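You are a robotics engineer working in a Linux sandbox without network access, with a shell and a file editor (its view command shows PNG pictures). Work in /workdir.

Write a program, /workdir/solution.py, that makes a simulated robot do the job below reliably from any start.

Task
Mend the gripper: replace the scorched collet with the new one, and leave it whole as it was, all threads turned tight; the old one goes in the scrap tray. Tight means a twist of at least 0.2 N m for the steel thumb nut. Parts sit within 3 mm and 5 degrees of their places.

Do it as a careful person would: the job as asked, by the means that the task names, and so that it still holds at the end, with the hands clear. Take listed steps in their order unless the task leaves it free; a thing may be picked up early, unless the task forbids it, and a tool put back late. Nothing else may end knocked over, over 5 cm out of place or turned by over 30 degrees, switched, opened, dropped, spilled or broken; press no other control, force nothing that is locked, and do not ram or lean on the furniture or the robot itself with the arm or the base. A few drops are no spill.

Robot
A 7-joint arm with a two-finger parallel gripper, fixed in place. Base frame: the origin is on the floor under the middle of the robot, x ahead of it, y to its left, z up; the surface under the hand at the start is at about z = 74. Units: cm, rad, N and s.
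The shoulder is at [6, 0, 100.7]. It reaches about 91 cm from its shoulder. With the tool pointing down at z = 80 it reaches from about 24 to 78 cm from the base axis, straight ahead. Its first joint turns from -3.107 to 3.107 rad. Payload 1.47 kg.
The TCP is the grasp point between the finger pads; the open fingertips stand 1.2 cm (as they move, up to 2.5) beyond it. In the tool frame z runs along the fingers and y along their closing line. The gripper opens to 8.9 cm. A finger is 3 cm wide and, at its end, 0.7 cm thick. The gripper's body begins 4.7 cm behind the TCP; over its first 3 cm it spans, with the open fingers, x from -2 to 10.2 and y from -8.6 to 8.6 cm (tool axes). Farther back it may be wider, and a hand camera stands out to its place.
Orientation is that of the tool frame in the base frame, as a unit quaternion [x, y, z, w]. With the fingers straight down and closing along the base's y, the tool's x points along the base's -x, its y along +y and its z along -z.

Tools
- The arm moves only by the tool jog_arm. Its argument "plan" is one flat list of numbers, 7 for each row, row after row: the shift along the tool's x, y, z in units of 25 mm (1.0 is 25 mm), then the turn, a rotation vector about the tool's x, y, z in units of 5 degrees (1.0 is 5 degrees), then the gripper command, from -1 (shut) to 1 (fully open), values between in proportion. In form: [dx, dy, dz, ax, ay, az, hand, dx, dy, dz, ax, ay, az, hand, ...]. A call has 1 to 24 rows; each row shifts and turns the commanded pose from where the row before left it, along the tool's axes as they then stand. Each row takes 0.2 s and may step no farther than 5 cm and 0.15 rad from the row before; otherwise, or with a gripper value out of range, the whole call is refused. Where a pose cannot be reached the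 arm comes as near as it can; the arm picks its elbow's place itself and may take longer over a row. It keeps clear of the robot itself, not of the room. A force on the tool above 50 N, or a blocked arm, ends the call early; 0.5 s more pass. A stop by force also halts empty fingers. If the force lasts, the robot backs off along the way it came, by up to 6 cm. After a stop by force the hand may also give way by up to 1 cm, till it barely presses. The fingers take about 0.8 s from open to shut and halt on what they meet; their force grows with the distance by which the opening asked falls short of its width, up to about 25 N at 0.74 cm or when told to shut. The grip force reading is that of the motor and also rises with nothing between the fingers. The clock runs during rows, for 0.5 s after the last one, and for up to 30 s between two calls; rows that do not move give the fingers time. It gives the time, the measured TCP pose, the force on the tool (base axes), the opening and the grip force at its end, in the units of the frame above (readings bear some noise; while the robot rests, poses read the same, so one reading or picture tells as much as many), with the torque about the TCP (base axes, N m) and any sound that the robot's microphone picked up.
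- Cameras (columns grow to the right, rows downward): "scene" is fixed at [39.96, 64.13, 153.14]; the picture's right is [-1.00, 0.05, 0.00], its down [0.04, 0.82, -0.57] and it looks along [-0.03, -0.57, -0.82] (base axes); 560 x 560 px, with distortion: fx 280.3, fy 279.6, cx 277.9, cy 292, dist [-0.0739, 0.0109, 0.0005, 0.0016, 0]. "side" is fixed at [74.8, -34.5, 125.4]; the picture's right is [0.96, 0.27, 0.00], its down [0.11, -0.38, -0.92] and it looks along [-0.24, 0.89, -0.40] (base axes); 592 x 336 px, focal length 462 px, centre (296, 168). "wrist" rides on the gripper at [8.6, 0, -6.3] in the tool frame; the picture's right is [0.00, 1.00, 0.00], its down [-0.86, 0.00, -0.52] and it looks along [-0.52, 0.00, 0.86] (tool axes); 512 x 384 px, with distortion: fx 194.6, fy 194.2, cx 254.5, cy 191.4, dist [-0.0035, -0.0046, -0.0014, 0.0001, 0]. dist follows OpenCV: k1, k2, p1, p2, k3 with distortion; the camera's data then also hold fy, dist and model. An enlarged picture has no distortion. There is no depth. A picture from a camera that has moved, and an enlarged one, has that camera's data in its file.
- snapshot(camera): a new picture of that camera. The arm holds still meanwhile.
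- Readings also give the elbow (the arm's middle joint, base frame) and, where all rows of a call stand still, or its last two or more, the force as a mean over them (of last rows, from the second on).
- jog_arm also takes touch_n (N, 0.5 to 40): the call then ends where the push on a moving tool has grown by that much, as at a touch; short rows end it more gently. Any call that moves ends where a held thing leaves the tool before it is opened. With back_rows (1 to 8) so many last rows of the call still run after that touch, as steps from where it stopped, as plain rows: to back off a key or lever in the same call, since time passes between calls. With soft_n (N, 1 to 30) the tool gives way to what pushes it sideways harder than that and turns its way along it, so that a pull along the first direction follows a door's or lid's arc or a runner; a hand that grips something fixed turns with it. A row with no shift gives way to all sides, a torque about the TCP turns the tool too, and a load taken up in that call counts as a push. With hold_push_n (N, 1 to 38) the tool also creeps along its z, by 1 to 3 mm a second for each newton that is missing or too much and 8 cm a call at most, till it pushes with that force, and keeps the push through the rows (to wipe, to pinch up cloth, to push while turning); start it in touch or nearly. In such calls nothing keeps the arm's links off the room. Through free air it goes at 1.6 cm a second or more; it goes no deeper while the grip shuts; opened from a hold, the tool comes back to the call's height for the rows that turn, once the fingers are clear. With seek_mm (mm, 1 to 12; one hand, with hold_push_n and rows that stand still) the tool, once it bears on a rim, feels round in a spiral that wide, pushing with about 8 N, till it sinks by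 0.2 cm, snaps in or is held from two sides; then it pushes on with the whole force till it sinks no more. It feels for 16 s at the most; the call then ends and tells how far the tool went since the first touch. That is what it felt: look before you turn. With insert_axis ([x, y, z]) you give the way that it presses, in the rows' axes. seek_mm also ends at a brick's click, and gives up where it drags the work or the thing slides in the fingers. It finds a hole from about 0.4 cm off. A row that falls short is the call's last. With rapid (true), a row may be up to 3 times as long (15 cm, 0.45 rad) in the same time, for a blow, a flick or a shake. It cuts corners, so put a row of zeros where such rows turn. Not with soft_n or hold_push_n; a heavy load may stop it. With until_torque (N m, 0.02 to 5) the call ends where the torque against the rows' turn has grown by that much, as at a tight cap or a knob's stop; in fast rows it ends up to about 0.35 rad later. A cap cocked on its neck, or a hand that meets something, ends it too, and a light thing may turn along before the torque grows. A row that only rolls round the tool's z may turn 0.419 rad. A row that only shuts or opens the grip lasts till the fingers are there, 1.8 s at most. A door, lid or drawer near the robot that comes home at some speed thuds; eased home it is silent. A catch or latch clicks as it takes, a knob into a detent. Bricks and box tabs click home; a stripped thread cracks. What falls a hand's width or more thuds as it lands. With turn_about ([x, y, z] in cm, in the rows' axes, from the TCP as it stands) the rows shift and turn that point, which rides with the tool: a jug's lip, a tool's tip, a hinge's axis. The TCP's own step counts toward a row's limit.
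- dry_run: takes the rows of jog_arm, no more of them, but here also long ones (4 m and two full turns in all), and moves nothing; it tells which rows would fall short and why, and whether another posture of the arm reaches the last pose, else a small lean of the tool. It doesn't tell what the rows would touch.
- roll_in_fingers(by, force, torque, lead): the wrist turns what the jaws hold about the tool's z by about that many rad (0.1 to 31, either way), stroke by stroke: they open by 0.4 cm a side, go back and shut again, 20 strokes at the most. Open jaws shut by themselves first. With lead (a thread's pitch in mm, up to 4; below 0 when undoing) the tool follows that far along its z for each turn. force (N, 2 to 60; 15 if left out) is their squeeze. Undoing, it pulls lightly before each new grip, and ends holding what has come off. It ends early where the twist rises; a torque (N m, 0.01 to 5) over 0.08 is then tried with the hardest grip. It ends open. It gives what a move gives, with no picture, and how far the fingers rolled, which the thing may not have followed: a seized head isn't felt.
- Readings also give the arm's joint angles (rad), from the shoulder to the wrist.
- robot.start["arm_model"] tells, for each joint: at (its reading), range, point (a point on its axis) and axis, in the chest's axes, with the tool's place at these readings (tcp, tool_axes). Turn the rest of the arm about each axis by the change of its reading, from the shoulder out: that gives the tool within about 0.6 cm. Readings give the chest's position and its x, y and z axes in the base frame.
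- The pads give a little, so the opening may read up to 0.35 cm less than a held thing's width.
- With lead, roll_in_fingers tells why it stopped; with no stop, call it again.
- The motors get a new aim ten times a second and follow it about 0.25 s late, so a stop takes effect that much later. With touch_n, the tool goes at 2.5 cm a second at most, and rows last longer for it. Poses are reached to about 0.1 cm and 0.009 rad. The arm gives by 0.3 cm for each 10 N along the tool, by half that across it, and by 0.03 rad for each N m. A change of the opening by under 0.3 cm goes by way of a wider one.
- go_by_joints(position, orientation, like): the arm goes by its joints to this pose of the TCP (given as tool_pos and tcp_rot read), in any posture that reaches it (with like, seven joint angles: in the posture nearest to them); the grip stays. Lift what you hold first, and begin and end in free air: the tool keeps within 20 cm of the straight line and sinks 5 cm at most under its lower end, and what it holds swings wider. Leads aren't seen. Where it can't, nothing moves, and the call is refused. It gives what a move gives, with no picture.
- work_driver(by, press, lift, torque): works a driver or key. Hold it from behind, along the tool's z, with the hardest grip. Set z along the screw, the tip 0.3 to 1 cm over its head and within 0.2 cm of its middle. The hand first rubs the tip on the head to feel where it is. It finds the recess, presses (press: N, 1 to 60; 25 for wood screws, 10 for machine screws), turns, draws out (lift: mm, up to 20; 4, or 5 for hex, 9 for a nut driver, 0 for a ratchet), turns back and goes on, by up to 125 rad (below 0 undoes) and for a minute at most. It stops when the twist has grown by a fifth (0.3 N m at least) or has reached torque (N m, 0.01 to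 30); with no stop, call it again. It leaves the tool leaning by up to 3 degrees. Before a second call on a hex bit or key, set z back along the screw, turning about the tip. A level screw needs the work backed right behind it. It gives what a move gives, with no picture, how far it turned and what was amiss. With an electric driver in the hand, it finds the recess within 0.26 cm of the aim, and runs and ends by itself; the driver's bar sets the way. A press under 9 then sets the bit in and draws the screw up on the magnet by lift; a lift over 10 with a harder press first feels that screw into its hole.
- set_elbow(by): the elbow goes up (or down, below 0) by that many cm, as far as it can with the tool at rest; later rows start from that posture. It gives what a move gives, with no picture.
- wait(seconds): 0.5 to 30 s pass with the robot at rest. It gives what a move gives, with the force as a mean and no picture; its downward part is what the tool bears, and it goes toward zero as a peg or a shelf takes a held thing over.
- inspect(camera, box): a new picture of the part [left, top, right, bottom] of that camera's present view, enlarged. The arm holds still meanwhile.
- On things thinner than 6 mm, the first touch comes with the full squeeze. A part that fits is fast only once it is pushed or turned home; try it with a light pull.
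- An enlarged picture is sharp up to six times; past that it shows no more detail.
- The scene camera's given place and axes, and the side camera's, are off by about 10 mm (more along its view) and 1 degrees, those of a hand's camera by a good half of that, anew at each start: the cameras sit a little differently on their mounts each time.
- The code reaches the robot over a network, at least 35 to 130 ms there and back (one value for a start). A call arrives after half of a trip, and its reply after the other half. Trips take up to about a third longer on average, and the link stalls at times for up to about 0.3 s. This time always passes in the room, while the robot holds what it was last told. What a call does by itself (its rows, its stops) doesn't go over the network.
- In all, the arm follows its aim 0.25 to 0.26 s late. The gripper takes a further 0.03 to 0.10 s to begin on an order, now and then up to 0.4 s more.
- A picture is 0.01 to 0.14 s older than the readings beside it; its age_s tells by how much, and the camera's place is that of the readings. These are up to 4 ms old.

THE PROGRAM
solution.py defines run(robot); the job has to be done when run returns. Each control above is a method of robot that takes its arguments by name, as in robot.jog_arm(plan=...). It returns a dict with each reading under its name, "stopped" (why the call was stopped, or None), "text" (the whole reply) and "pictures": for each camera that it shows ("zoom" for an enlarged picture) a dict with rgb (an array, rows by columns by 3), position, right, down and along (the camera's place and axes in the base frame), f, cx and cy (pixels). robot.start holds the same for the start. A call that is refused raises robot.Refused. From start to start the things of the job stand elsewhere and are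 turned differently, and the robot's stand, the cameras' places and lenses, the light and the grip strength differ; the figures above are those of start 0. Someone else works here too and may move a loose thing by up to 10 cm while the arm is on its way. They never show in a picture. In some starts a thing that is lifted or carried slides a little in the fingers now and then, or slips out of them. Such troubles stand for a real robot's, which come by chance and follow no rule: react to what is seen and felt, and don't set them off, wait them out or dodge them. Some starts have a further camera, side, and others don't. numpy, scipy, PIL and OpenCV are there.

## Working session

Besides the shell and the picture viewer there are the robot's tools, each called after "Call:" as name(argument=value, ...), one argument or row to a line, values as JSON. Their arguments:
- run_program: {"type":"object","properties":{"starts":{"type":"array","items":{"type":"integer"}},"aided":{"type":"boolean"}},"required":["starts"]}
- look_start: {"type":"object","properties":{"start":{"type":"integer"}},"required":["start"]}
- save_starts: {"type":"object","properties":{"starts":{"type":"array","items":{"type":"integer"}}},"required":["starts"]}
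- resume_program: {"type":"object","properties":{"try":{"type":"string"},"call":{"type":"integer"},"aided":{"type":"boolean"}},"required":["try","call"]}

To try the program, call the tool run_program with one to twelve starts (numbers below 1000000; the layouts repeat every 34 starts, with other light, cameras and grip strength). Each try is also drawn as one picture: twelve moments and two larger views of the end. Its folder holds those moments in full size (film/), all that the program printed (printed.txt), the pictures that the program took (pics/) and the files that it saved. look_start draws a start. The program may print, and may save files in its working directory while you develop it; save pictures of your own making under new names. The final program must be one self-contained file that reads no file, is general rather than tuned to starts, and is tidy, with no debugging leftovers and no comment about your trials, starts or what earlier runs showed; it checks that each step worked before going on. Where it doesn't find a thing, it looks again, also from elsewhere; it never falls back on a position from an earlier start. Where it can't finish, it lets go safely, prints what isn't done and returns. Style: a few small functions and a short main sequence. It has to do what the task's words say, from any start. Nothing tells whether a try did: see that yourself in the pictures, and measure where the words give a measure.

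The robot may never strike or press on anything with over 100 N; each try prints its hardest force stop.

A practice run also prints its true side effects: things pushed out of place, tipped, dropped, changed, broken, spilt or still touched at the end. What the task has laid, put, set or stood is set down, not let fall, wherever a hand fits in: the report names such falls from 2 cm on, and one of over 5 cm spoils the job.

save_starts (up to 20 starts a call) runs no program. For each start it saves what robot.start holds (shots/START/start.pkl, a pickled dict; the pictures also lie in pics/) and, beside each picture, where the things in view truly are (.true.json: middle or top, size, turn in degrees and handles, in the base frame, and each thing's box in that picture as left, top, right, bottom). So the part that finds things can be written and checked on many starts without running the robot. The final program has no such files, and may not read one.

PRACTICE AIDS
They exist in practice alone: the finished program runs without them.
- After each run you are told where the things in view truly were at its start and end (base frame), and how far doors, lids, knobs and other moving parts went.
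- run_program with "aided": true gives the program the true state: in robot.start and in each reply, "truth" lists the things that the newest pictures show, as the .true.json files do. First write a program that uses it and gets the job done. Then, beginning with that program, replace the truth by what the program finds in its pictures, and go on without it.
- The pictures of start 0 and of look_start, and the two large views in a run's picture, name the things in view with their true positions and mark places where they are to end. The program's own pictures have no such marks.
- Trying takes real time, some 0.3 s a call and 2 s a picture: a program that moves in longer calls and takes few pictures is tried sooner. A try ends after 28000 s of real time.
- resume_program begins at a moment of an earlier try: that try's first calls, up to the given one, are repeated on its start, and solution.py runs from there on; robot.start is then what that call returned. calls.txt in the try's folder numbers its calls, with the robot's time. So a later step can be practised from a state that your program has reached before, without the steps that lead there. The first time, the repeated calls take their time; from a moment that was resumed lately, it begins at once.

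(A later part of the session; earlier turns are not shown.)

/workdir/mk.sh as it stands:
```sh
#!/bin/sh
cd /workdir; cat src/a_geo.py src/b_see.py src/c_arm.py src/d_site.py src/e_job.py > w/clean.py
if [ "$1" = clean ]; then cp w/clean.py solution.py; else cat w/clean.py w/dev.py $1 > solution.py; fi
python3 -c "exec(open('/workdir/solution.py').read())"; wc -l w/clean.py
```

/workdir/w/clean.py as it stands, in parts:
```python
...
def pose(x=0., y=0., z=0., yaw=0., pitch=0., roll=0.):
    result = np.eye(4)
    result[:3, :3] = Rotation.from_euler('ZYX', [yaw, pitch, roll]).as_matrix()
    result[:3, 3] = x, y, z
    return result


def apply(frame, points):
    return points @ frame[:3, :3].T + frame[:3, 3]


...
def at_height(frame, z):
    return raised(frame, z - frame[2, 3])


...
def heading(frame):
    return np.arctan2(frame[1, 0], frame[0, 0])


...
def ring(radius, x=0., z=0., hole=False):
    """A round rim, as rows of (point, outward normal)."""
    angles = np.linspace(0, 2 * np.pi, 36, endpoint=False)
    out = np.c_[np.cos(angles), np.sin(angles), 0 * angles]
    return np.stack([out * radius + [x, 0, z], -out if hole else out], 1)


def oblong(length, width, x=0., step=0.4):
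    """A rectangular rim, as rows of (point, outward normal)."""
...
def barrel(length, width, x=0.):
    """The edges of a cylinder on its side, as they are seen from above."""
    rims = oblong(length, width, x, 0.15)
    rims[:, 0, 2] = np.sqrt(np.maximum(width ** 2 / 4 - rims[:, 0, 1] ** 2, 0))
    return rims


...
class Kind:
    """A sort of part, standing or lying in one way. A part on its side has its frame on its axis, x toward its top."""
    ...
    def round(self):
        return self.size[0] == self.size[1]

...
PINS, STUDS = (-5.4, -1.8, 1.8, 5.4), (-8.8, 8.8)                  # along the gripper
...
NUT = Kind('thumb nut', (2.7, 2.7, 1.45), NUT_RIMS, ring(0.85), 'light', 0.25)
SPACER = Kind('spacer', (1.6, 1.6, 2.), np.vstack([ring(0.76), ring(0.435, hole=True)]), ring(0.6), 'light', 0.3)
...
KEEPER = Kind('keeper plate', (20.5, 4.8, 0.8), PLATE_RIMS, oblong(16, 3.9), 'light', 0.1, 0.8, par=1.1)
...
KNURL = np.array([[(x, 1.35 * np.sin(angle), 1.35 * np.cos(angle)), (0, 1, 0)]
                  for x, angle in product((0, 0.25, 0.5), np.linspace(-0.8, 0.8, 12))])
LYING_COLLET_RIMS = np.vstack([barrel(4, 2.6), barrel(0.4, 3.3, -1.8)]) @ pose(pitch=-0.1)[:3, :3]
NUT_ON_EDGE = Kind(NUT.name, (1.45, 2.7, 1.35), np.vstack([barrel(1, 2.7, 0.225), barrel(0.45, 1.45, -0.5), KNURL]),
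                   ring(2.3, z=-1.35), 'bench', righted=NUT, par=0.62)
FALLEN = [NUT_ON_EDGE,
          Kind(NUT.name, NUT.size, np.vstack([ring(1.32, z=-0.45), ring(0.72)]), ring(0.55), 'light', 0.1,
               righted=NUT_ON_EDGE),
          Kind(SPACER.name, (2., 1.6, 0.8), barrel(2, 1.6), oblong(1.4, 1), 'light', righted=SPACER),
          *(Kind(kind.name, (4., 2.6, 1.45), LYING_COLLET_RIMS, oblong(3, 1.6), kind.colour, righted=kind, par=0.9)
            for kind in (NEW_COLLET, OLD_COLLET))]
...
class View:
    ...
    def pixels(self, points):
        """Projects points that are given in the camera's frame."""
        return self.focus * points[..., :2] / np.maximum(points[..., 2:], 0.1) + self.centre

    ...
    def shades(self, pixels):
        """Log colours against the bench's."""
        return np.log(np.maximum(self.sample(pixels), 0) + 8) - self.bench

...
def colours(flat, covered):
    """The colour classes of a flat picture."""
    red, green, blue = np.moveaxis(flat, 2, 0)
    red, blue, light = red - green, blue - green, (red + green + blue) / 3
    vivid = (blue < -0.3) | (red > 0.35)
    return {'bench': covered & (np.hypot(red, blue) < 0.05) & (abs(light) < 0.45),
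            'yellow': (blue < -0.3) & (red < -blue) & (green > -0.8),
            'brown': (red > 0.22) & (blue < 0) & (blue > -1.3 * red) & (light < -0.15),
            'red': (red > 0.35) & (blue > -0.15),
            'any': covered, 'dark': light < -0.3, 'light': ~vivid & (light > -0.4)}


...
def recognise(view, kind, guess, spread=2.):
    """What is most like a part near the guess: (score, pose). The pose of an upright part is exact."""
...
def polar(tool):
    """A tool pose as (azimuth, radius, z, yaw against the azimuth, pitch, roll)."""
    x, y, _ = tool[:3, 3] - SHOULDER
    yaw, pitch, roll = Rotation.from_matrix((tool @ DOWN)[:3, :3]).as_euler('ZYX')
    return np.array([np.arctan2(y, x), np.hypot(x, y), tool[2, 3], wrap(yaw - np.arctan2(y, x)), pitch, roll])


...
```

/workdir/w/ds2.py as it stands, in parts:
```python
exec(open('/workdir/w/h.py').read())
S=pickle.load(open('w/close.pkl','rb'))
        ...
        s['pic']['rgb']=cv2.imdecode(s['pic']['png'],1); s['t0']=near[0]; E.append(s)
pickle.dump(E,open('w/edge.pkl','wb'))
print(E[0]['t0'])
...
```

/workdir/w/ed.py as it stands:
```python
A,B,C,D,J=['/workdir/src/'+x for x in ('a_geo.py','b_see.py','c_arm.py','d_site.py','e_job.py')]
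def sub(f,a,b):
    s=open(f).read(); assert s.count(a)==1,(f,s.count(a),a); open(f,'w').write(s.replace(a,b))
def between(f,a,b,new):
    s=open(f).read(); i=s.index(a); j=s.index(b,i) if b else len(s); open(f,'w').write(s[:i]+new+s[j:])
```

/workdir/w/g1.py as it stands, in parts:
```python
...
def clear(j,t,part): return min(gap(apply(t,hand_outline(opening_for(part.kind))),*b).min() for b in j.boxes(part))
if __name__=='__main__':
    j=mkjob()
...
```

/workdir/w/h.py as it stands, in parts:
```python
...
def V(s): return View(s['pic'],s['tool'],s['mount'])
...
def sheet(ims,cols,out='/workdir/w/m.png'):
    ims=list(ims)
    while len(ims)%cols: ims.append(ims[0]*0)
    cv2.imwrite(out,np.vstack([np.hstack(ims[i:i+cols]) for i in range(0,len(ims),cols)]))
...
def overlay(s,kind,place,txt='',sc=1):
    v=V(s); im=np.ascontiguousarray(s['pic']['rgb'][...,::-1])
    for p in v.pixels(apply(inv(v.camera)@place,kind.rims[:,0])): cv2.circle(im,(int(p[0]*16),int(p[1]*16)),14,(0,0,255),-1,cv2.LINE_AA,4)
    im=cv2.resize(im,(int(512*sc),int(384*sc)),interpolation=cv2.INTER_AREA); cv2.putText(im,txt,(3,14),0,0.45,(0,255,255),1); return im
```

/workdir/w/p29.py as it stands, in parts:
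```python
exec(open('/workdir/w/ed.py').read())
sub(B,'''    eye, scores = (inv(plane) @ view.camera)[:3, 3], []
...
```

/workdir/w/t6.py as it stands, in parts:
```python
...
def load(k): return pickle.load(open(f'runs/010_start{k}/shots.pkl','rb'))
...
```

View /workdir/w/m.png

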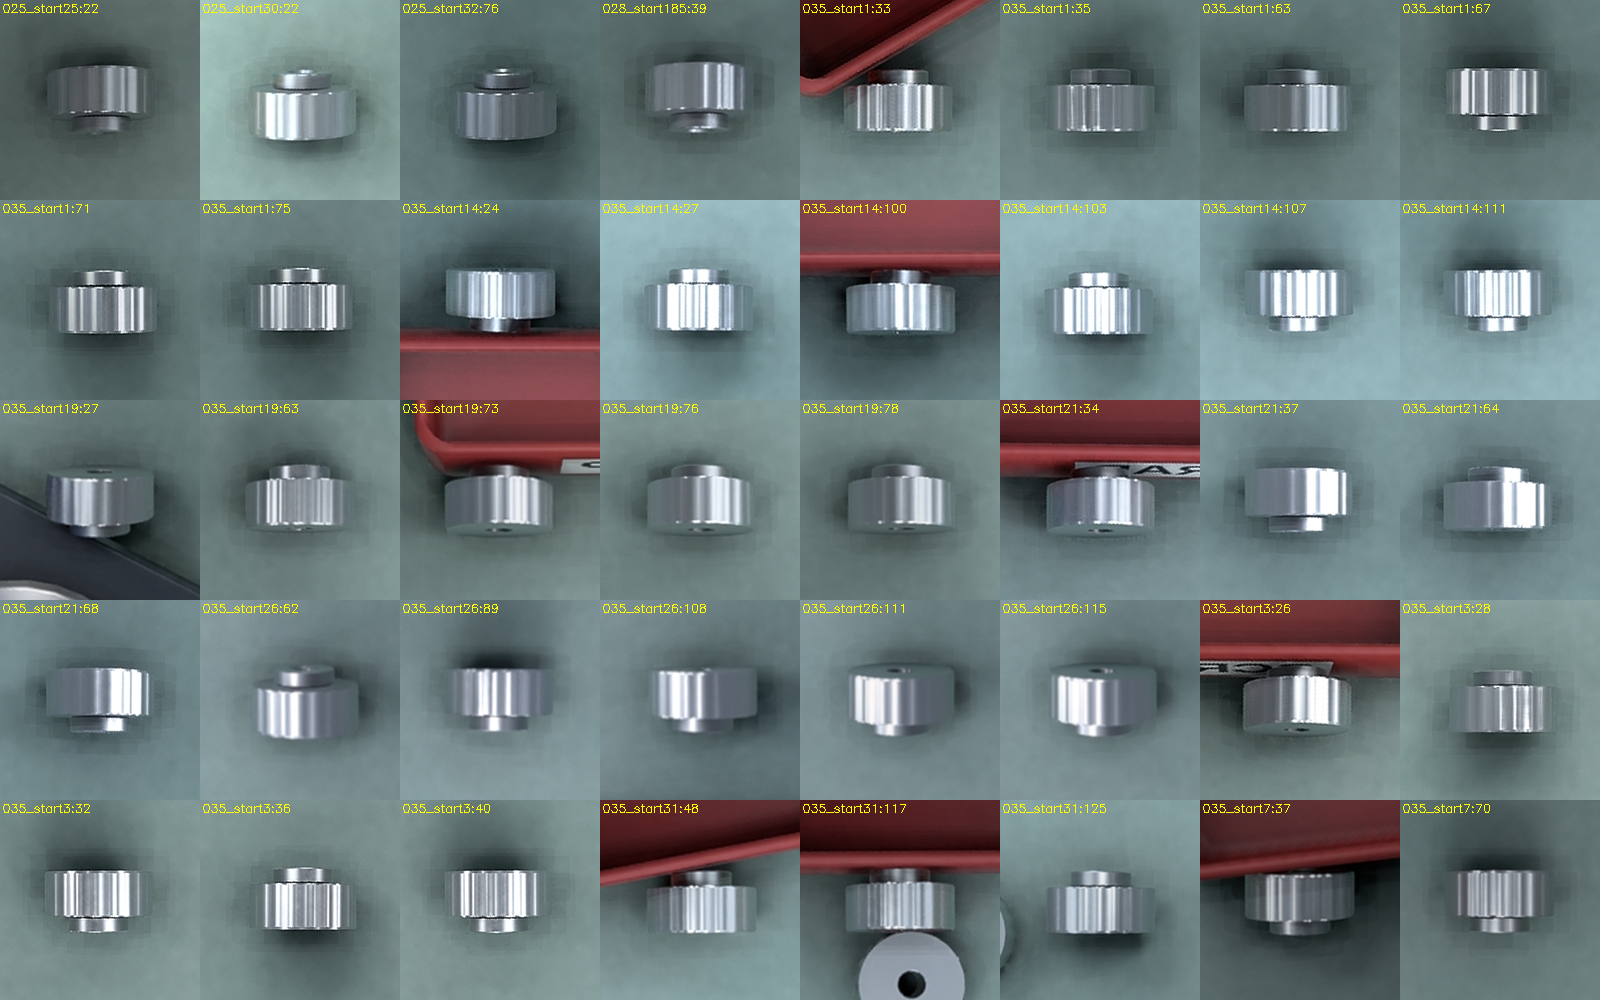

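```bash
cd /workdir && cat > w/ds3.py <<'E'
exec(open('/workdir/w/h.py').read())
E=pickle.load(open('w/edge.pkl','rb'))
for s in E:
    v=s['v']=V(s); c=s['t0']['centre']
    best=[]
    for d in (-1,1):
        f=pose(*c,np.radians(s['t0']['yaw']+90*d))
        pts=np.array([[(x,y,np.sqrt(1.35**2-y*y)) for x in (0.4,0.5,0.6) for y in (-1.15,-1,-.85,.85,1,1.15)]])
        sh=v.shades(v.pixels(apply(inv(v.camera)@f,pts)))[0]
        best.append((np.median(sh[:,2]-sh[:,1])*3+np.std(np.diff(sh.mean(1)))+np.median(sh.mean(1))*0.5,f))
    s['true']=max(best,key=itemgetter(0))[1]
def knurl(xs,n=12,a=0.8,r=1.35): return np.array([[(x,r*np.sin(t),r*np.cos(t)),(0,1,0)] for x,t in product(xs,np.linspace(-a,a,n))])
def test(kind,name):
    res=[]
    for s in E:
        sc,p=recognise(s['v'],kind,at_height(s['place'],s['true'][2,3]))
        d=inv(s['true'])@p
        res.append((sc,np.degrees(heading(d)),d[0,3],d[1,3]))
    res=np.array(res); ok=abs(res[:,1])<25
    print(name,'right',ok.sum(),'of',len(E),'flipped',(abs(res[:,1])>155).sum(),'scores',np.percentile(res[:,0],[0,10,25,50,90]),'dx',res[ok,2].mean().round(2),res[ok,2].std().round(2),'yaw',res[ok,1].std().round(1),flush=True)
    return res
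if __name__=='__main__':
    sheet([overlay(s,NUT_ON_EDGE,s['true'])[92:292,156:356] for s in E],10)
    test(NUT_ON_EDGE,'now')
    def neck(l,x,step=0.07):
        r=oblong(l,1.45,x,step); r[:,0,2]=np.sqrt(np.maximum(1.45**2/4-r[:,0,1]**2,0)); return r[r[:,1,0]<0.5]
    for hl in (1.0,1.1):
      for step in (0.15,0.07):
        test(replace(NUT_ON_EDGE,rims=np.vstack([barrel(hl,2.7,0.725-hl/2),neck(1.45-hl,-0.725+(1.45-hl)/2,step),KNURL])),f'{hl} {step}')
    test(replace(NUT_ON_EDGE,rims=np.vstack([barrel(1.1,2.7,0.175),barrel(.35,1.45,-.55),KNURL,knurl([-.5,-.6],8,0.9,.72)])),'neck knurl')
    test(replace(NUT_ON_EDGE,rims=np.vstack([barrel(1.1,2.7,0.175),barrel(.35,1.45,-.55),knurl([-.15,.15,.45]),knurl([-.52],12,0.9,.72)])),'neck knurl2')
E
time python3 w/ds3.py
```

```text
now right 28 of 80 flipped 51 scores [0.12 0.66 0.73 0.81 1.03] dx -0.06 0.43 yaw 3.0
1.0 0.15 right 36 of 80 flipped 43 scores [0.14 0.65 0.72 0.79 1.  ] dx -0.09 0.24 yaw 3.6
1.0 0.07 right 38 of 80 flipped 41 scores [0.13 0.65 0.68 0.76 0.95] dx -0.05 0.36 yaw 4.3
1.1 0.15 right 10 of 80 flipped 69 scores [0.19 0.77 0.87 0.95 1.07] dx -0.14 0.45 yaw 4.3
1.1 0.07 right 10 of 80 flipped 69 scores [0.13 0.74 0.79 0.88 0.99] dx -0.15 0.44 yaw 4.1
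neck knurl right 45 of 80 flipped 34 scores [0.13 0.64 0.71 0.78 0.9 ] dx -0.04 0.22 yaw 2.8
neck knurl2 right 33 of 80 flipped 46 scores [0.12 0.66 0.73 0.82 0.93] dx -0.06 0.26 yaw 3.5
real	3m55.052s
user	3m54.527s
sys	0m0.236s
```

View /workdir/w/m.png

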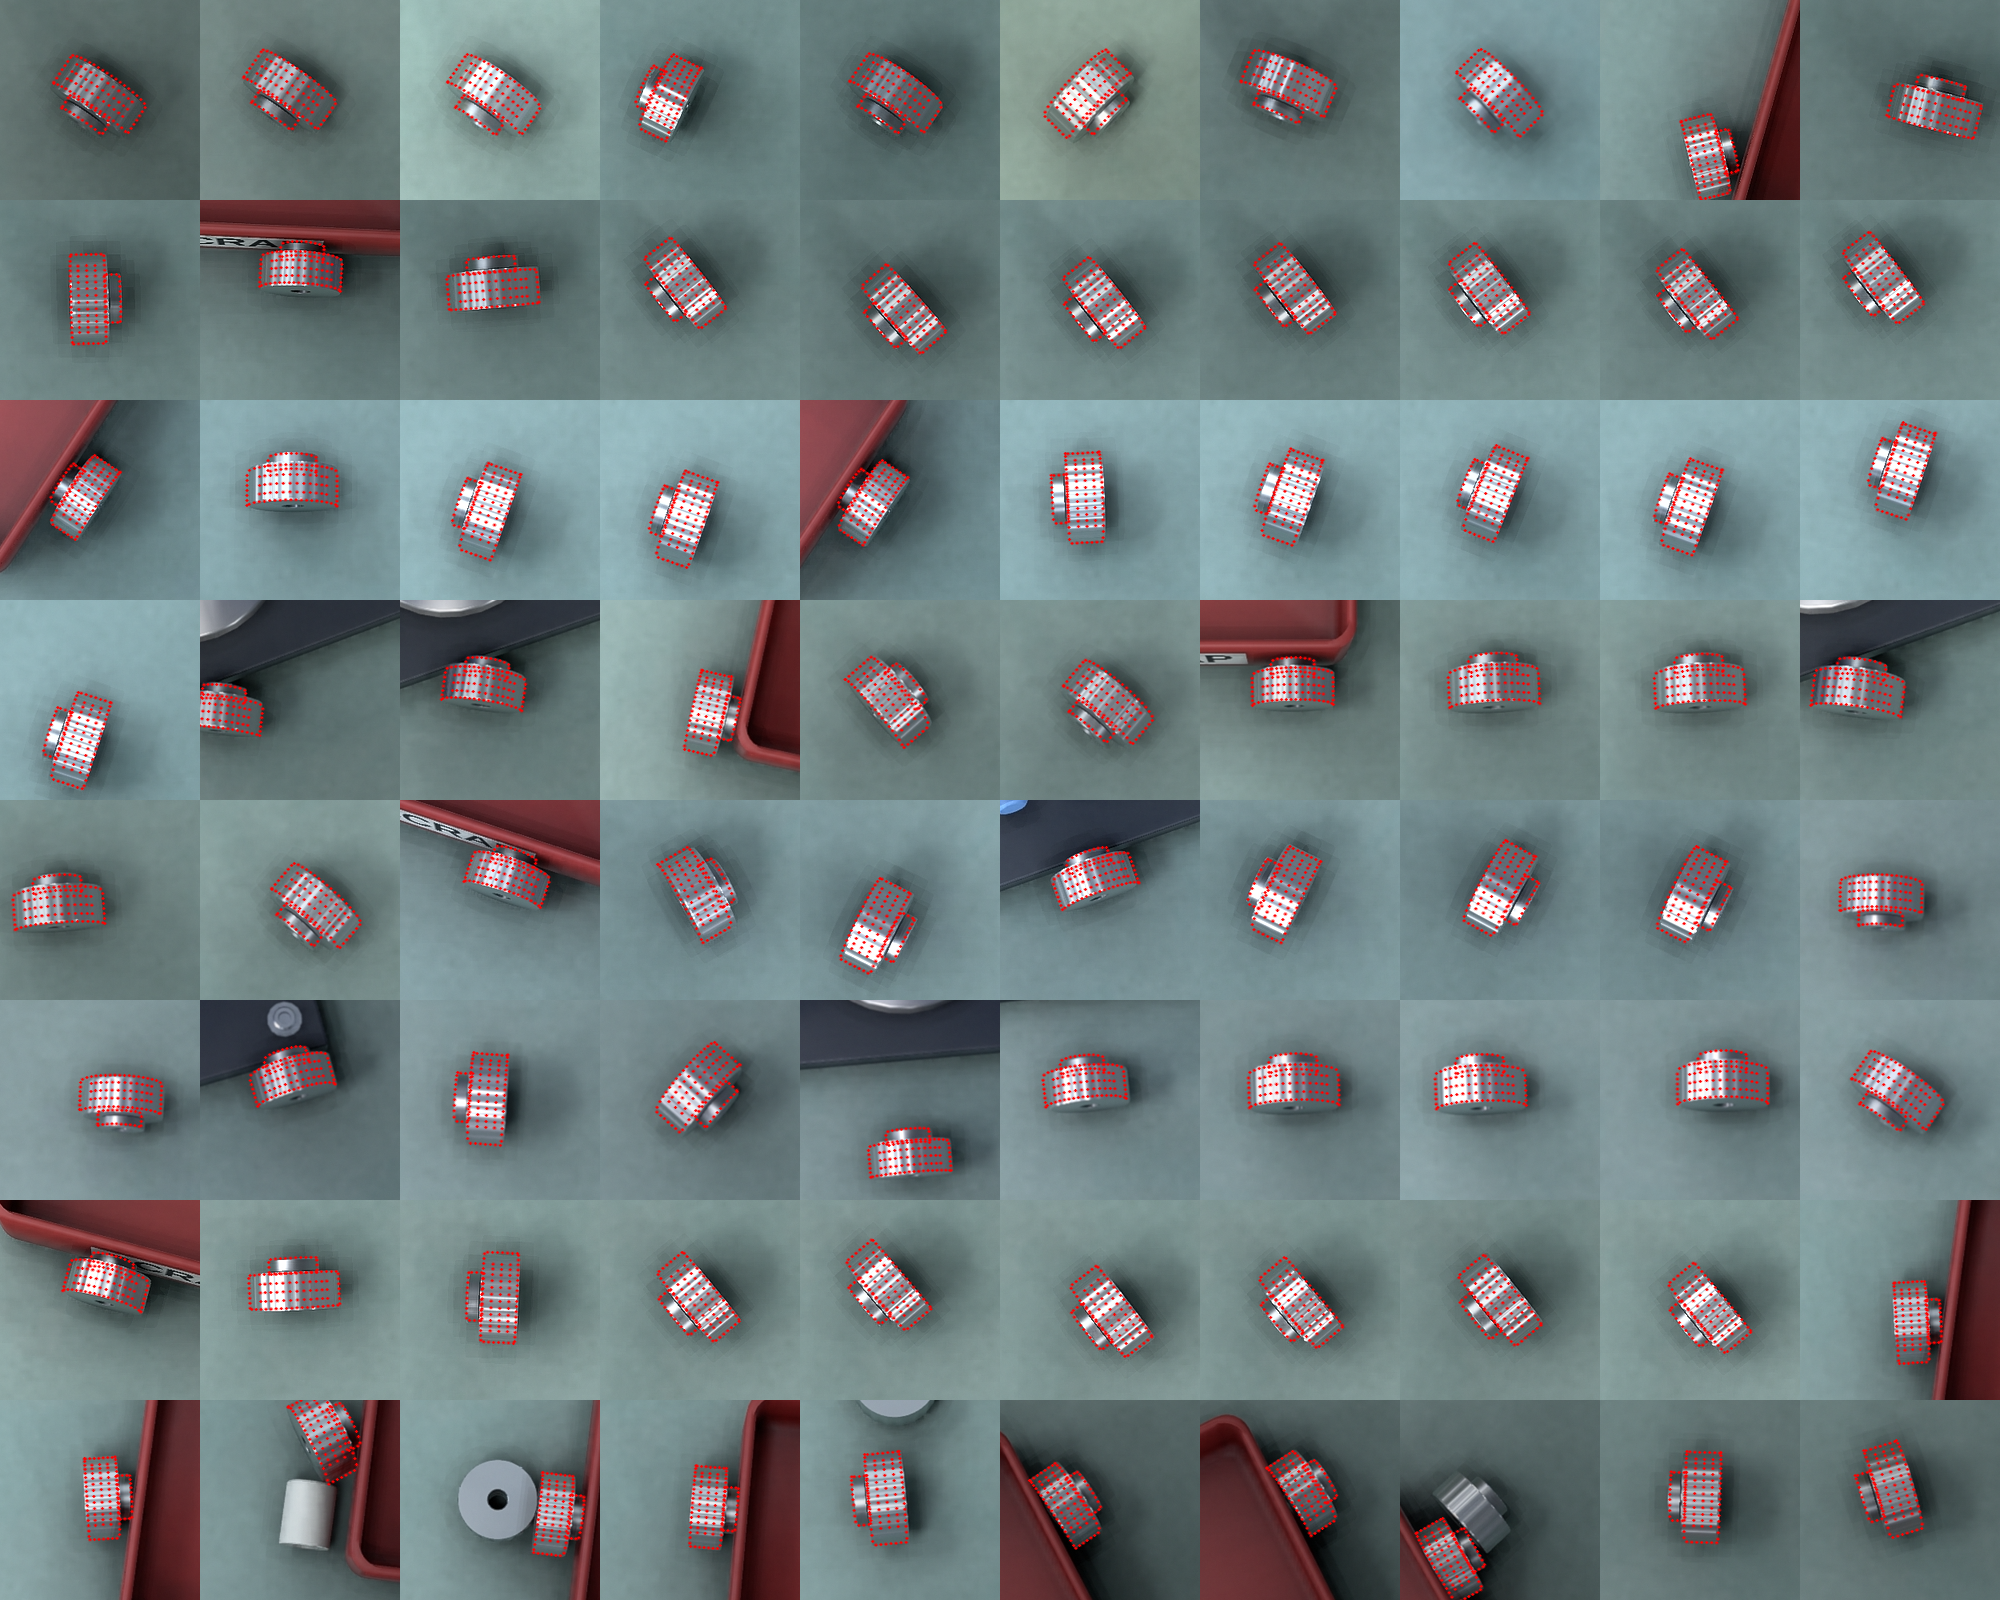

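```bash
cd /workdir && cat > w/ds4.py <<'E'
exec(open('/workdir/w/h.py').read())
S=pickle.load(open('w/close.pkl','rb'))
from collections import defaultdict
R=defaultdict(list)
for s in S:
    near=[t for t in s['truth'] if 'centre' in t and norm(np.array(t['centre'][:2])-s['place'][:2,3])<2.5]
    if len(near)!=1: continue
    t=near[0]; tilt=round(t['tilt']/45)*45
    k={('steel thumb nut',0):NUT,('steel thumb nut',180):FALLEN[1],('white spacer',0):SPACER,('white spacer',180):SPACER,('silver keeper plate',0):KEEPER,('silver keeper plate',180):KEEPER,('white spacer',90):FALLEN[2]}.get((t['name'],tilt))
    if k is None: continue
    s['pic']['rgb']=cv2.imdecode(s['pic']['png'],1); v=V(s); del s['pic']['rgb']
    f=pose(*t['centre'],np.radians(t['yaw']))@pose(z=k.size[2]/2)
    pts=k.face[None,:,0] if k is not FALLEN[2] else ring(0.3)[None,:,0]
    sh=v.shades(v.pixels(apply(inv(v.camera)@f,pts)))[0]
    R[t['name'],tilt].append((*np.percentile(sh[:,0]-sh[:,1],[35]),*np.percentile(sh[:,2]-sh[:,1],[35]),np.percentile(sh.mean(1),35),np.percentile(sh[:,0]+sh[:,2]-2*sh[:,1],35)))
    if k is KEEPER or k is NUT:
        pts=np.vstack([ring(0.55,x,-0.8) for x in PINS])[None,:,0] if k is KEEPER else ring(1.8,z=-1.45)[None,:,0]
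        sh=v.shades(v.pixels(apply(inv(v.camera)@f,pts)))[0]
        R['around',t['name']].append((*np.percentile(sh[:,0]-sh[:,1],[65]),*np.percentile(sh[:,2]-sh[:,1],[65]),np.percentile(sh.mean(1),65),np.percentile(sh[:,0]+sh[:,2]-2*sh[:,1],65)))
E=pickle.load(open('w/edge.pkl','rb'))
for s in E:
    v=V(s); c=s['t0']['centre']
    best=[]
    for d in (-1,1):
        f=pose(*c,np.radians(s['t0']['yaw']+90*d))
        pts=np.array([[(x,y,np.sqrt(1.35**2-y*y)) for x in (0.4,0.5,0.6) for y in (-1.15,-1,-.85,.85,1,1.15)]])
        sh=v.shades(v.pixels(apply(inv(v.camera)@f,pts)))[0]
        best.append((np.median(sh[:,2]-sh[:,1])*3+np.std(np.diff(sh.mean(1)))+np.median(sh.mean(1))*0.5,f))
    f=s['true']=max(best,key=itemgetter(0))[1]
    for nm,x in (('neck',-0.58),('noneck',1.0)):
        pts=np.array([[(x,y,np.sqrt(.725**2-y*y)) for y in np.linspace(-.45,.45,10)]])
        sh=v.shades(v.pixels(apply(inv(v.camera)@f,pts)))[0]
        R[nm].append((*np.percentile(sh[:,0]-sh[:,1],[50]),*np.percentile(sh[:,2]-sh[:,1],[50]),np.percentile(sh.mean(1),50),np.percentile(sh[:,0]+sh[:,2]-2*sh[:,1],50)))
pickle.dump(E,open('w/edge.pkl','wb'))
for k,v in R.items():
    v=np.array(v); print(k,len(v))
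    for j,n in enumerate(('r-g','b-g','light','r+b-2g')): print('    ',n,np.percentile(v[:,j],[0,2,10,50,90,98,100]))
E
time python3 w/ds4.py
```

```text
('steel thumb nut', 180) 31
     r-g [0.1  0.1  0.1  0.11 0.11 0.12 0.12]
     b-g [0.05 0.05 0.05 0.06 0.07 0.07 0.07]
     light [-0.16 -0.16 -0.14 -0.09  0.2   0.22  0.25]
     r+b-2g [0.16 0.16 0.16 0.17 0.18 0.18 0.18]
('steel thumb nut', 0) 213
     r-g [0.09 0.1  0.1  0.11 0.12 0.12 0.13]
     b-g [0.01 0.03 0.05 0.06 0.07 0.08 0.08]
     light [-0.18 -0.16 -0.15  0.03  0.21  0.28  0.38]
     r+b-2g [0.12 0.15 0.17 0.17 0.18 0.18 0.19]
('around', 'steel thumb nut') 213
     r-g [-0.01 -0.   -0.    0.01  0.02  0.03  0.23]
     b-g [-0.06 -0.03 -0.    0.    0.01  0.01  0.02]
     light [-0.55 -0.33 -0.25 -0.13 -0.04  0.01  0.05]
     r+b-2g [-0.05 -0.02 -0.    0.01  0.02  0.02  0.26]
('silver keeper plate', 180) 5
     r-g [0.1  0.1  0.1  0.11 0.11 0.11 0.11]
     b-g [0.04 0.04 0.04 0.05 0.06 0.07 0.07]
     light [-0.03 -0.03 -0.02  0.03  0.04  0.04  0.04]
     r+b-2g [0.15 0.15 0.15 0.16 0.17 0.17 0.17]
('around', 'silver keeper plate') 78
     r-g [-0.02 -0.01 -0.    0.01  0.02  0.02  0.03]
     b-g [-0.06 -0.04 -0.01  0.    0.01  0.01  0.01]
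     light [-0.62 -0.52 -0.42 -0.3  -0.14 -0.09 -0.05]
     r+b-2g [-0.05 -0.04 -0.01  0.    0.02  0.03  0.04]
('white spacer', 0) 188
     r-g [0.13 0.13 0.14 0.14 0.15 0.18 0.2 ]
     b-g [-0.03 -0.02  0.    0.01  0.01  0.02  0.03]
     light [0.11 0.22 0.36 0.43 0.49 0.53 0.55]
     r+b-2g [0.13 0.14 0.15 0.15 0.16 0.18 0.2 ]
('white spacer', 90) 81
     r-g [0.13 0.13 0.14 0.14 0.15 0.15 0.16]
     b-g [-0.01 -0.01 -0.    0.01  0.01  0.01  0.02]
     light [-0.02  0.11  0.21  0.4   0.49  0.55  0.57]
     r+b-2g [0.14 0.14 0.14 0.15 0.16 0.16 0.17]
('silver keeper plate', 0) 73
     r-g [0.09 0.09 0.1  0.1  0.11 0.12 0.12]
     b-g [-0.02 -0.01  0.03  0.07  0.08  0.08  0.08]
     light [-0.1  -0.09 -0.08  0.01  0.22  0.26  0.27]
     r+b-2g [0.12 0.13 0.16 0.18 0.18 0.18 0.18]
('white spacer', 180) 33
     r-g [0.13 0.14 0.14 0.14 0.15 0.15 0.15]
     b-g [-0.03 -0.02  0.    0.01  0.01  0.02  0.02]
     light [0.2  0.21 0.36 0.42 0.46 0.49 0.52]
     r+b-2g [0.12 0.12 0.14 0.15 0.16 0.16 0.17]
neck 80
     r-g [0.08 0.08 0.09 0.11 0.14 0.16 0.17]
     b-g [-0.   -0.    0.03  0.06  0.07  0.08  0.08]
     light [-0.66 -0.55 -0.43 -0.05  0.28  0.36  0.37]
     r+b-2g [0.1  0.15 0.16 0.17 0.19 0.21 0.23]
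noneck 80
     r-g [-0.09 -0.09 -0.07 -0.01  0.01  0.87  0.95]
     b-g [-0.06 -0.01 -0.    0.01  0.01  0.04  0.05]
     light [-1.18 -1.05 -0.91 -0.53 -0.25 -0.13 -0.05]
     r+b-2g [-0.09 -0.08 -0.06 -0.    0.02  0.9   0.98]
real	0m8.307s
user	0m4.922s
sys	0m1.212s
```

```bash
cd /workdir && python3 - <<'E'
exec(open('/workdir/w/ed.py').read())
sub(B,"'light': ~vivid & (light > -0.4)}","'light': ~vivid & (red > 0.06) & (light > -0.5)}")
sub(A,"""NUT_ON_EDGE = Kind(NUT.name, (1.45, 2.7, 1.35), np.vstack([barrel(1, 2.7, 0.225), barrel(0.45, 1.45, -0.5), KNURL]),
                   ring(2.3, z=-1.35), 'bench', righted=NUT, par=0.62)""","""NECK = np.array([[(-0.58, y, 0.65), (0, 0, 1)] for y in np.linspace(-0.4, 0.4, 9)])
NUT_ON_EDGE = Kind(NUT.name, (1.45, 2.7, 1.35), np.vstack([barrel(1.1, 2.7, 0.175), barrel(0.35, 1.45, -0.55), KNURL]),
                   NECK, 'light', righted=NUT, par=0.62)""")
E
./mk.sh clean; cat > w/ds5.py <<'E'
exec(open('/workdir/w/h.py').read())
E=pickle.load(open('w/edge.pkl','rb'))
res=[]
for s in E:
    v=V(s)
    sc,p=recognise(v,NUT_ON_EDGE,at_height(s['place'],s['true'][2,3]))
    d=inv(s['true'])@p
    o=[recognise(v,k,at_height(s['place'],s['true'][2,3]-1.35+k.size[2]))[0] for k in (NUT,FALLEN[1])]
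    res.append((sc,np.degrees(heading(d)),d[0,3],d[1,3],*o))
    if abs(res[-1][1])>15 or sc<0.72 or max(o)>0.6: print(s['id'],np.array(res[-1]))
res=np.array(res); ok=abs(res[:,1])<25
print('right',ok.sum(),'of',len(E),'flipped',(abs(res[:,1])>155).sum(),'scores',np.percentile(res[:,0],[0,10,25,50,90]),'dx',res[ok,2].mean().round(2),res[ok,2].std().round(2),'yaw',res[ok,1].std().round(1),flush=True)
E
cat > w/ds6.py <<'E'
exec(open('/workdir/w/h.py').read())
S=pickle.load(open('w/close.pkl','rb'))
from collections import defaultdict
R=defaultdict(list)
for s in S:
    near=[t for t in s['truth'] if 'centre' in t and norm(np.array(t['centre'][:2])-s['place'][:2,3])<2.5]
    key=tuple((t['name'],round(t.get('tilt',0)/45)*45) for t in near)
    if len(R[key])>=(172 if not key else 15): continue
    s['pic']['rgb']=cv2.imdecode(s['pic']['png'],1); v=V(s); del s['pic']['rgb']
    R[key].append((recognise(v,NUT_ON_EDGE,at_height(s['place'],75.35))[0],s['id']))
for k,v in R.items(): print(k,len(v),[(round(a,2),b) for a,b in sorted(v)[::-1][:6 if not k else 2]])
E
python3 w/ds5.py > w/o5.txt & python3 w/ds6.py; wait; cat w/o5.txt
```

```text
1074 w/clean.py
(('new collet', 0),) 15 [(np.float64(0.32), '025_start27:32'), (np.float64(0.3), '025_start27:28')]
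(('scrap tray', 0),) 15 [(0, '026_start104:18'), (0, '026_start103:18')]
() 172 [(np.float64(0.67), '025_start25:108'), (np.float64(0.65), '025_start7:53'), (np.float64(0.64), '025_start25:105'), (np.float64(0.62), '028_start189:39'), (np.float64(0.61), '025_start27:25'), (np.float64(0.61), '025_start7:49')]
(('steel thumb nut', 180),) 15 [(np.float64(0.57), '025_start30:21'), (np.float64(0.57), '025_start32:75')]
(('steel thumb nut', 0),) 15 [(np.float64(0.35), '025_start1:63'), (np.float64(0.35), '025_start30:61')]
(('black stripper plate', 0),) 15 [(np.float64(0.11), '025_start27:23'), (np.float64(0.0), '025_start1:54')]
(('silver keeper plate', 180),) 5 [(np.float64(0.38), '025_start1:39'), (np.float64(0.37), '025_start1:37')]
(('white spacer', 0),) 15 [(np.float64(0.57), '025_start25:122'), (np.float64(0.56), '025_start24:51')]
(('white spacer', 90),) 15 [(np.float64(0.63), '025_start30:30'), (np.float64(0.63), '025_start25:34')]
(('scorched collet', 0), ('scrap tray', 0)) 15 [(np.float64(0.0), '025_start29:56'), (np.float64(0.0), '025_start6:87')]
(('silver keeper plate', 0),) 15 [(np.float64(0.4), '025_start25:94'), (np.float64(0.39), '025_start29:34')]
(('steel thumb nut', 90),) 15 [(np.float64(1.02), '025_start25:28'), (np.float64(1.0), '025_start25:22')]
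(('new collet', 90),) 15 [(np.float64(0.44), '025_start31:29'), (np.float64(0.43), '025_start25:75')]
(('scorched collet', 0),) 1 [(np.float64(0.39), '025_start32:41')]
(('silver keeper plate', 0), ('scorched collet', 0)) 1 [(np.float64(0.49), '025_start33:28')]
(('collet', 0),) 2 [(np.float64(0.65), '028_start189:38'), (np.float64(0.55), '025_start33:29')]
(('white spacer', 180),) 15 [(np.float64(0.58), '028_start189:44'), (np.float64(0.57), '035_start1:101')]
(('white spacer', 90), ('steel thumb nut', 90)) 1 [(np.float64(0.56), '035_start31:79')]
(('steel thumb nut', 90), ('steel thumb nut', 0)) 1 [(np.float64(1.2), '035_start31:117')]
(('steel thumb nut', 90), ('steel thumb nut', 90)) 1 [(np.float64(0.94), '035_start7:69')]
035_start14:25 [ 0.71  0.15 -0.04  0.3   0.39  0.51]
035_start19:25 [ 0.57 92.8  -0.14  0.49  0.2   0.51]
035_start19:27 [ 0.69  2.19 -0.15  0.02  0.39  0.47]
035_start19:74 [ 0.59  5.07 -0.04 -0.03  0.23  0.52]
035_start19:76 [ 0.6  93.21  0.11  0.53  0.38  0.5 ]
035_start19:78 [ 0.56  3.83 -0.06 -0.43  0.32  0.57]
035_start21:63 [ 0.72 -1.3  -0.1   0.2   0.34  0.47]
035_start26:88 [ 0.68  6.23 -0.03  0.03  0.3   0.52]
035_start26:108 [ 0.63 -1.22  0.16  0.42  0.29  0.53]
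035_start26:111 [ 0.64 -1.23 -0.05  0.25  0.36  0.47]
035_start26:113 [ 0.61  4.98 -0.05  0.26  0.29  0.44]
035_start26:115 [ 0.68  2.51 -0.07  0.29  0.42  0.47]
035_start31:79 [  0.56 -36.21   1.59   1.67   0.22   0.42]
035_start31:117 [  1.17 178.68   0.31  -0.11   0.94   0.5 ]
right 76 of 80 flipped 1 scores [0.56 0.67 0.77 0.87 0.98] dx -0.02 0.17 yaw 3.3
```

```bash
cd /workdir && cat > w/ds7.py <<'E'
exec(open('/workdir/w/h.py').read())
S={s['id']:s for s in pickle.load(open('w/close.pkl','rb'))}
ims=[]
for i in '025_start25:108 025_start7:53 025_start25:105 028_start189:39 025_start27:25 025_start7:49 025_start30:30 028_start189:38 035_start19:25 035_start19:76 035_start19:78 035_start26:113'.split():
    s=S[i]; s['pic']['rgb']=cv2.imdecode(s['pic']['png'],1)
    sc,p=recognise(V(s),NUT_ON_EDGE,at_height(s['place'],75.35))
    ims.append(overlay(s,NUT_ON_EDGE,p,f'{i} {sc:.2f} r{polar(p)[1]:.0f}',0.9))
sheet(ims,4)
E
python3 w/ds7.py
```

```text
(no output)
```

View /workdir/w/m.png

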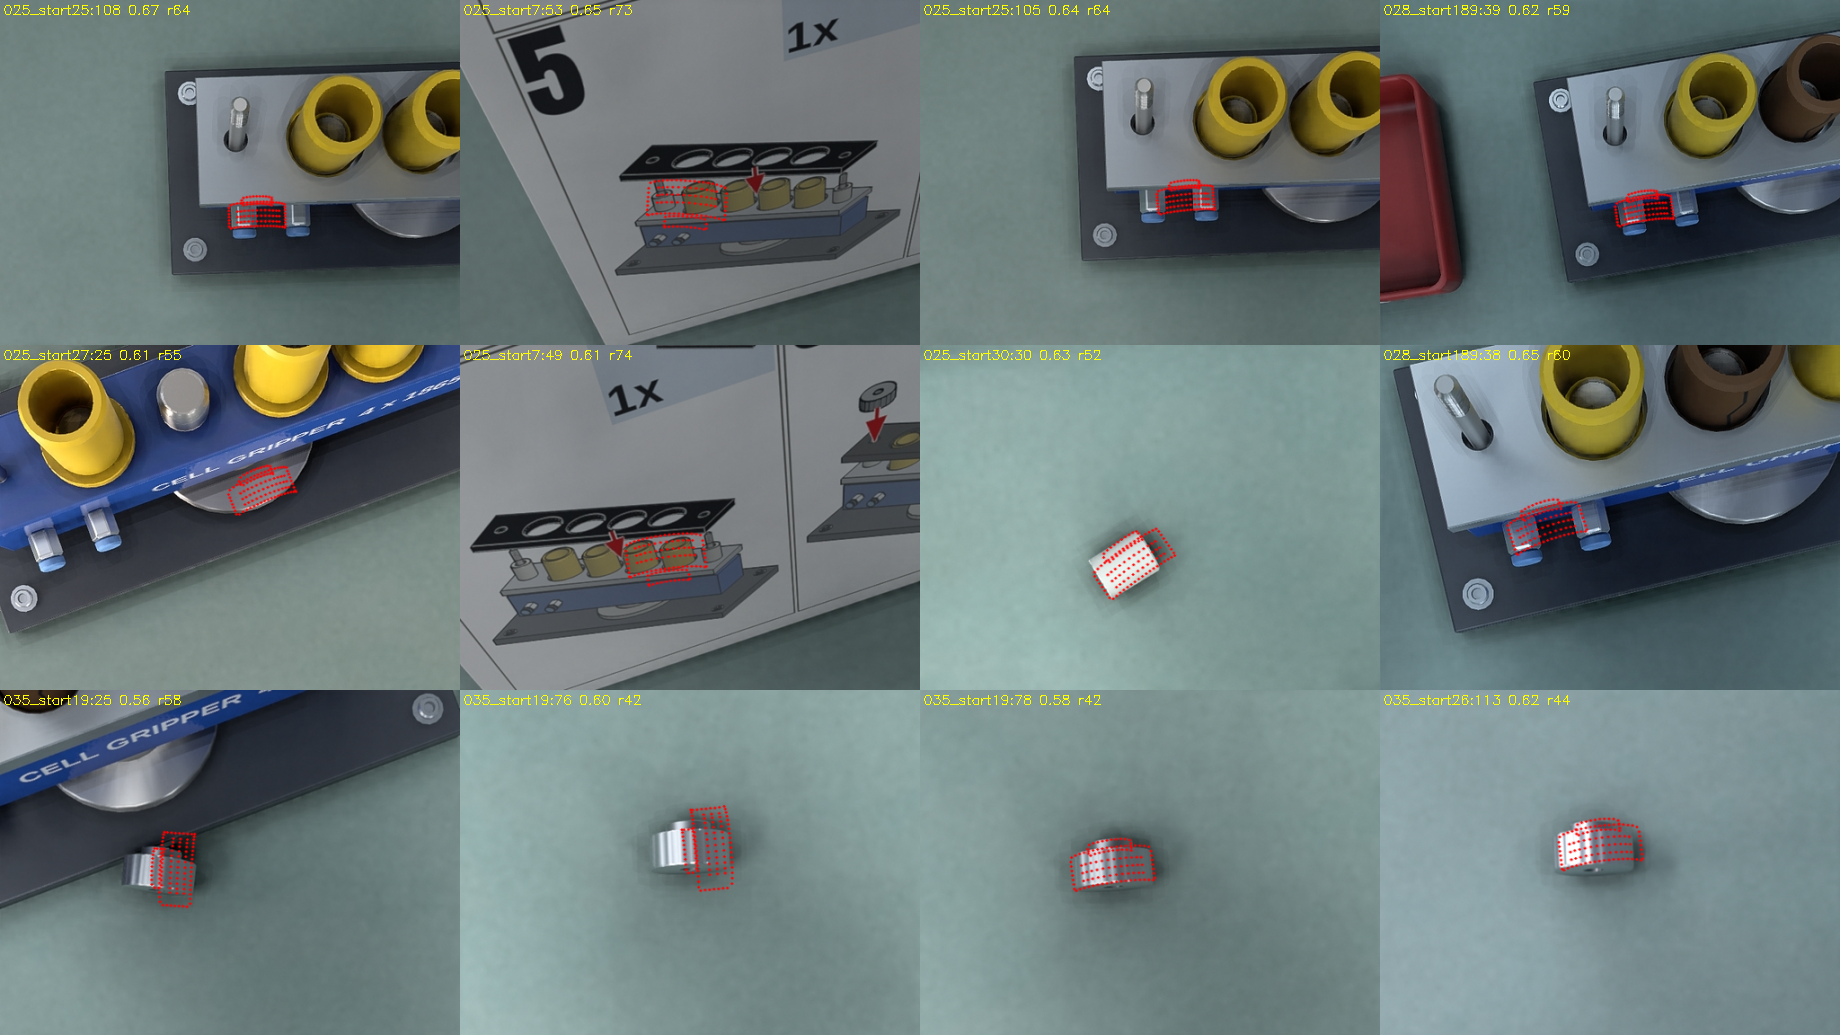

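```bash
cd /workdir && cat > w/ds8.py <<'E'
exec(open('/workdir/w/h.py').read())
E=pickle.load(open('w/edge.pkl','rb'))
S={s['id']:s for s in pickle.load(open('w/close.pkl','rb'))}
N=[]
for i in '025_start25:108 025_start7:53 025_start25:105 028_start189:39 025_start27:25 025_start7:49 025_start30:30 028_start189:38 025_start30:21 025_start32:75 025_start25:122 025_start25:34 028_start189:44 025_start33:28'.split():
    s=S[i]; s['pic']['rgb']=cv2.imdecode(s['pic']['png'],1); N.append((V(s),at_height(s['place'],75.35)))
for s in E: s['v']=V(s)
def knurl(xs,n=12,a=0.8,r=1.35): return np.array([[(x,r*np.sin(t),r*np.cos(t)),(0,1,0)] for x,t in product(xs,np.linspace(-a,a,n))])
def test(name,rims,face=NECK):
    kind=replace(NUT_ON_EDGE,rims=np.vstack(rims),face=face); res=[]
    for s in E:
        sc,p=recognise(s['v'],kind,at_height(s['place'],s['true'][2,3]))
        d=inv(s['true'])@p
        res.append((sc,np.degrees(heading(d)),d[0,3],d[1,3]))
    res=np.array(res); ok=abs(res[:,1])<25
    neg=np.array([recognise(v,kind,p)[0] for v,p in N])
    print(name,'right',ok.sum(),'pos',np.percentile(res[:,0],[0,5,10,25,50]),'neg',np.percentile(neg,[50,80,100]),'dy',res[ok,3].std().round(2),'yaw',res[ok,1].std().round(1),flush=True)
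H=barrel(1.1,2.7,.175); Nk=barrel(.35,1.45,-.55); Nk2=Nk[Nk[:,1,0]<.5]
T=[('base',[H,Nk,KNURL]),('noinner',[H,Nk2,KNURL]),('nonneck',[H,KNURL]),('knurl4',[H,Nk2,knurl([-.15,.07,.28,.5])]),
('knurl wide',[H,Nk2,knurl([-.1,.175,.45],14,1.1)]),('knurl5',[H,knurl([-.15,.07,.28,.5],14,.9)]),('1.15',[barrel(1.17,2.7,.15),Nk2,knurl([-.1,.175,.45])]),('1.15 n',[barrel(1.17,2.7,.15),knurl([-.1,.175,.45]),knurl([-.58],8,.9,.72)]),]
for t in T[int(sys.argv[1])::2]: test(*t)
E
python3 w/ds8.py 0 > w/o5.txt & python3 w/ds8.py 1; wait; cat w/o5.txt
```

```text
noinner right 78 pos [0.48 0.7  0.75 0.82 0.88] neg [0.58 0.6  0.63] dy 0.29 yaw 3.4
knurl4 right 78 pos [0.53 0.75 0.78 0.85 0.9 ] neg [0.53 0.58 0.62] dy 0.28 yaw 3.5
knurl5 right 78 pos [0.55 0.86 0.88 0.94 1.03] neg [0.59 0.61 0.66] dy 0.23 yaw 2.8
1.15 n right 78 pos [0.47 0.78 0.82 0.87 0.94] neg [0.51 0.57 0.66] dy 0.24 yaw 2.6
base right 76 pos [0.56 0.6  0.67 0.77 0.87] neg [0.62 0.65 0.67] dy 0.28 yaw 3.3
nonneck right 78 pos [0.55 0.85 0.87 0.93 1.02] neg [0.57 0.61 0.74] dy 0.27 yaw 2.9
knurl wide right 77 pos [0.5  0.68 0.76 0.82 0.88] neg [0.59 0.65 0.68] dy 0.25 yaw 3.0
1.15 right 77 pos [0.53 0.72 0.76 0.82 0.87] neg [0.6  0.61 0.67] dy 0.28 yaw 3.1
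```

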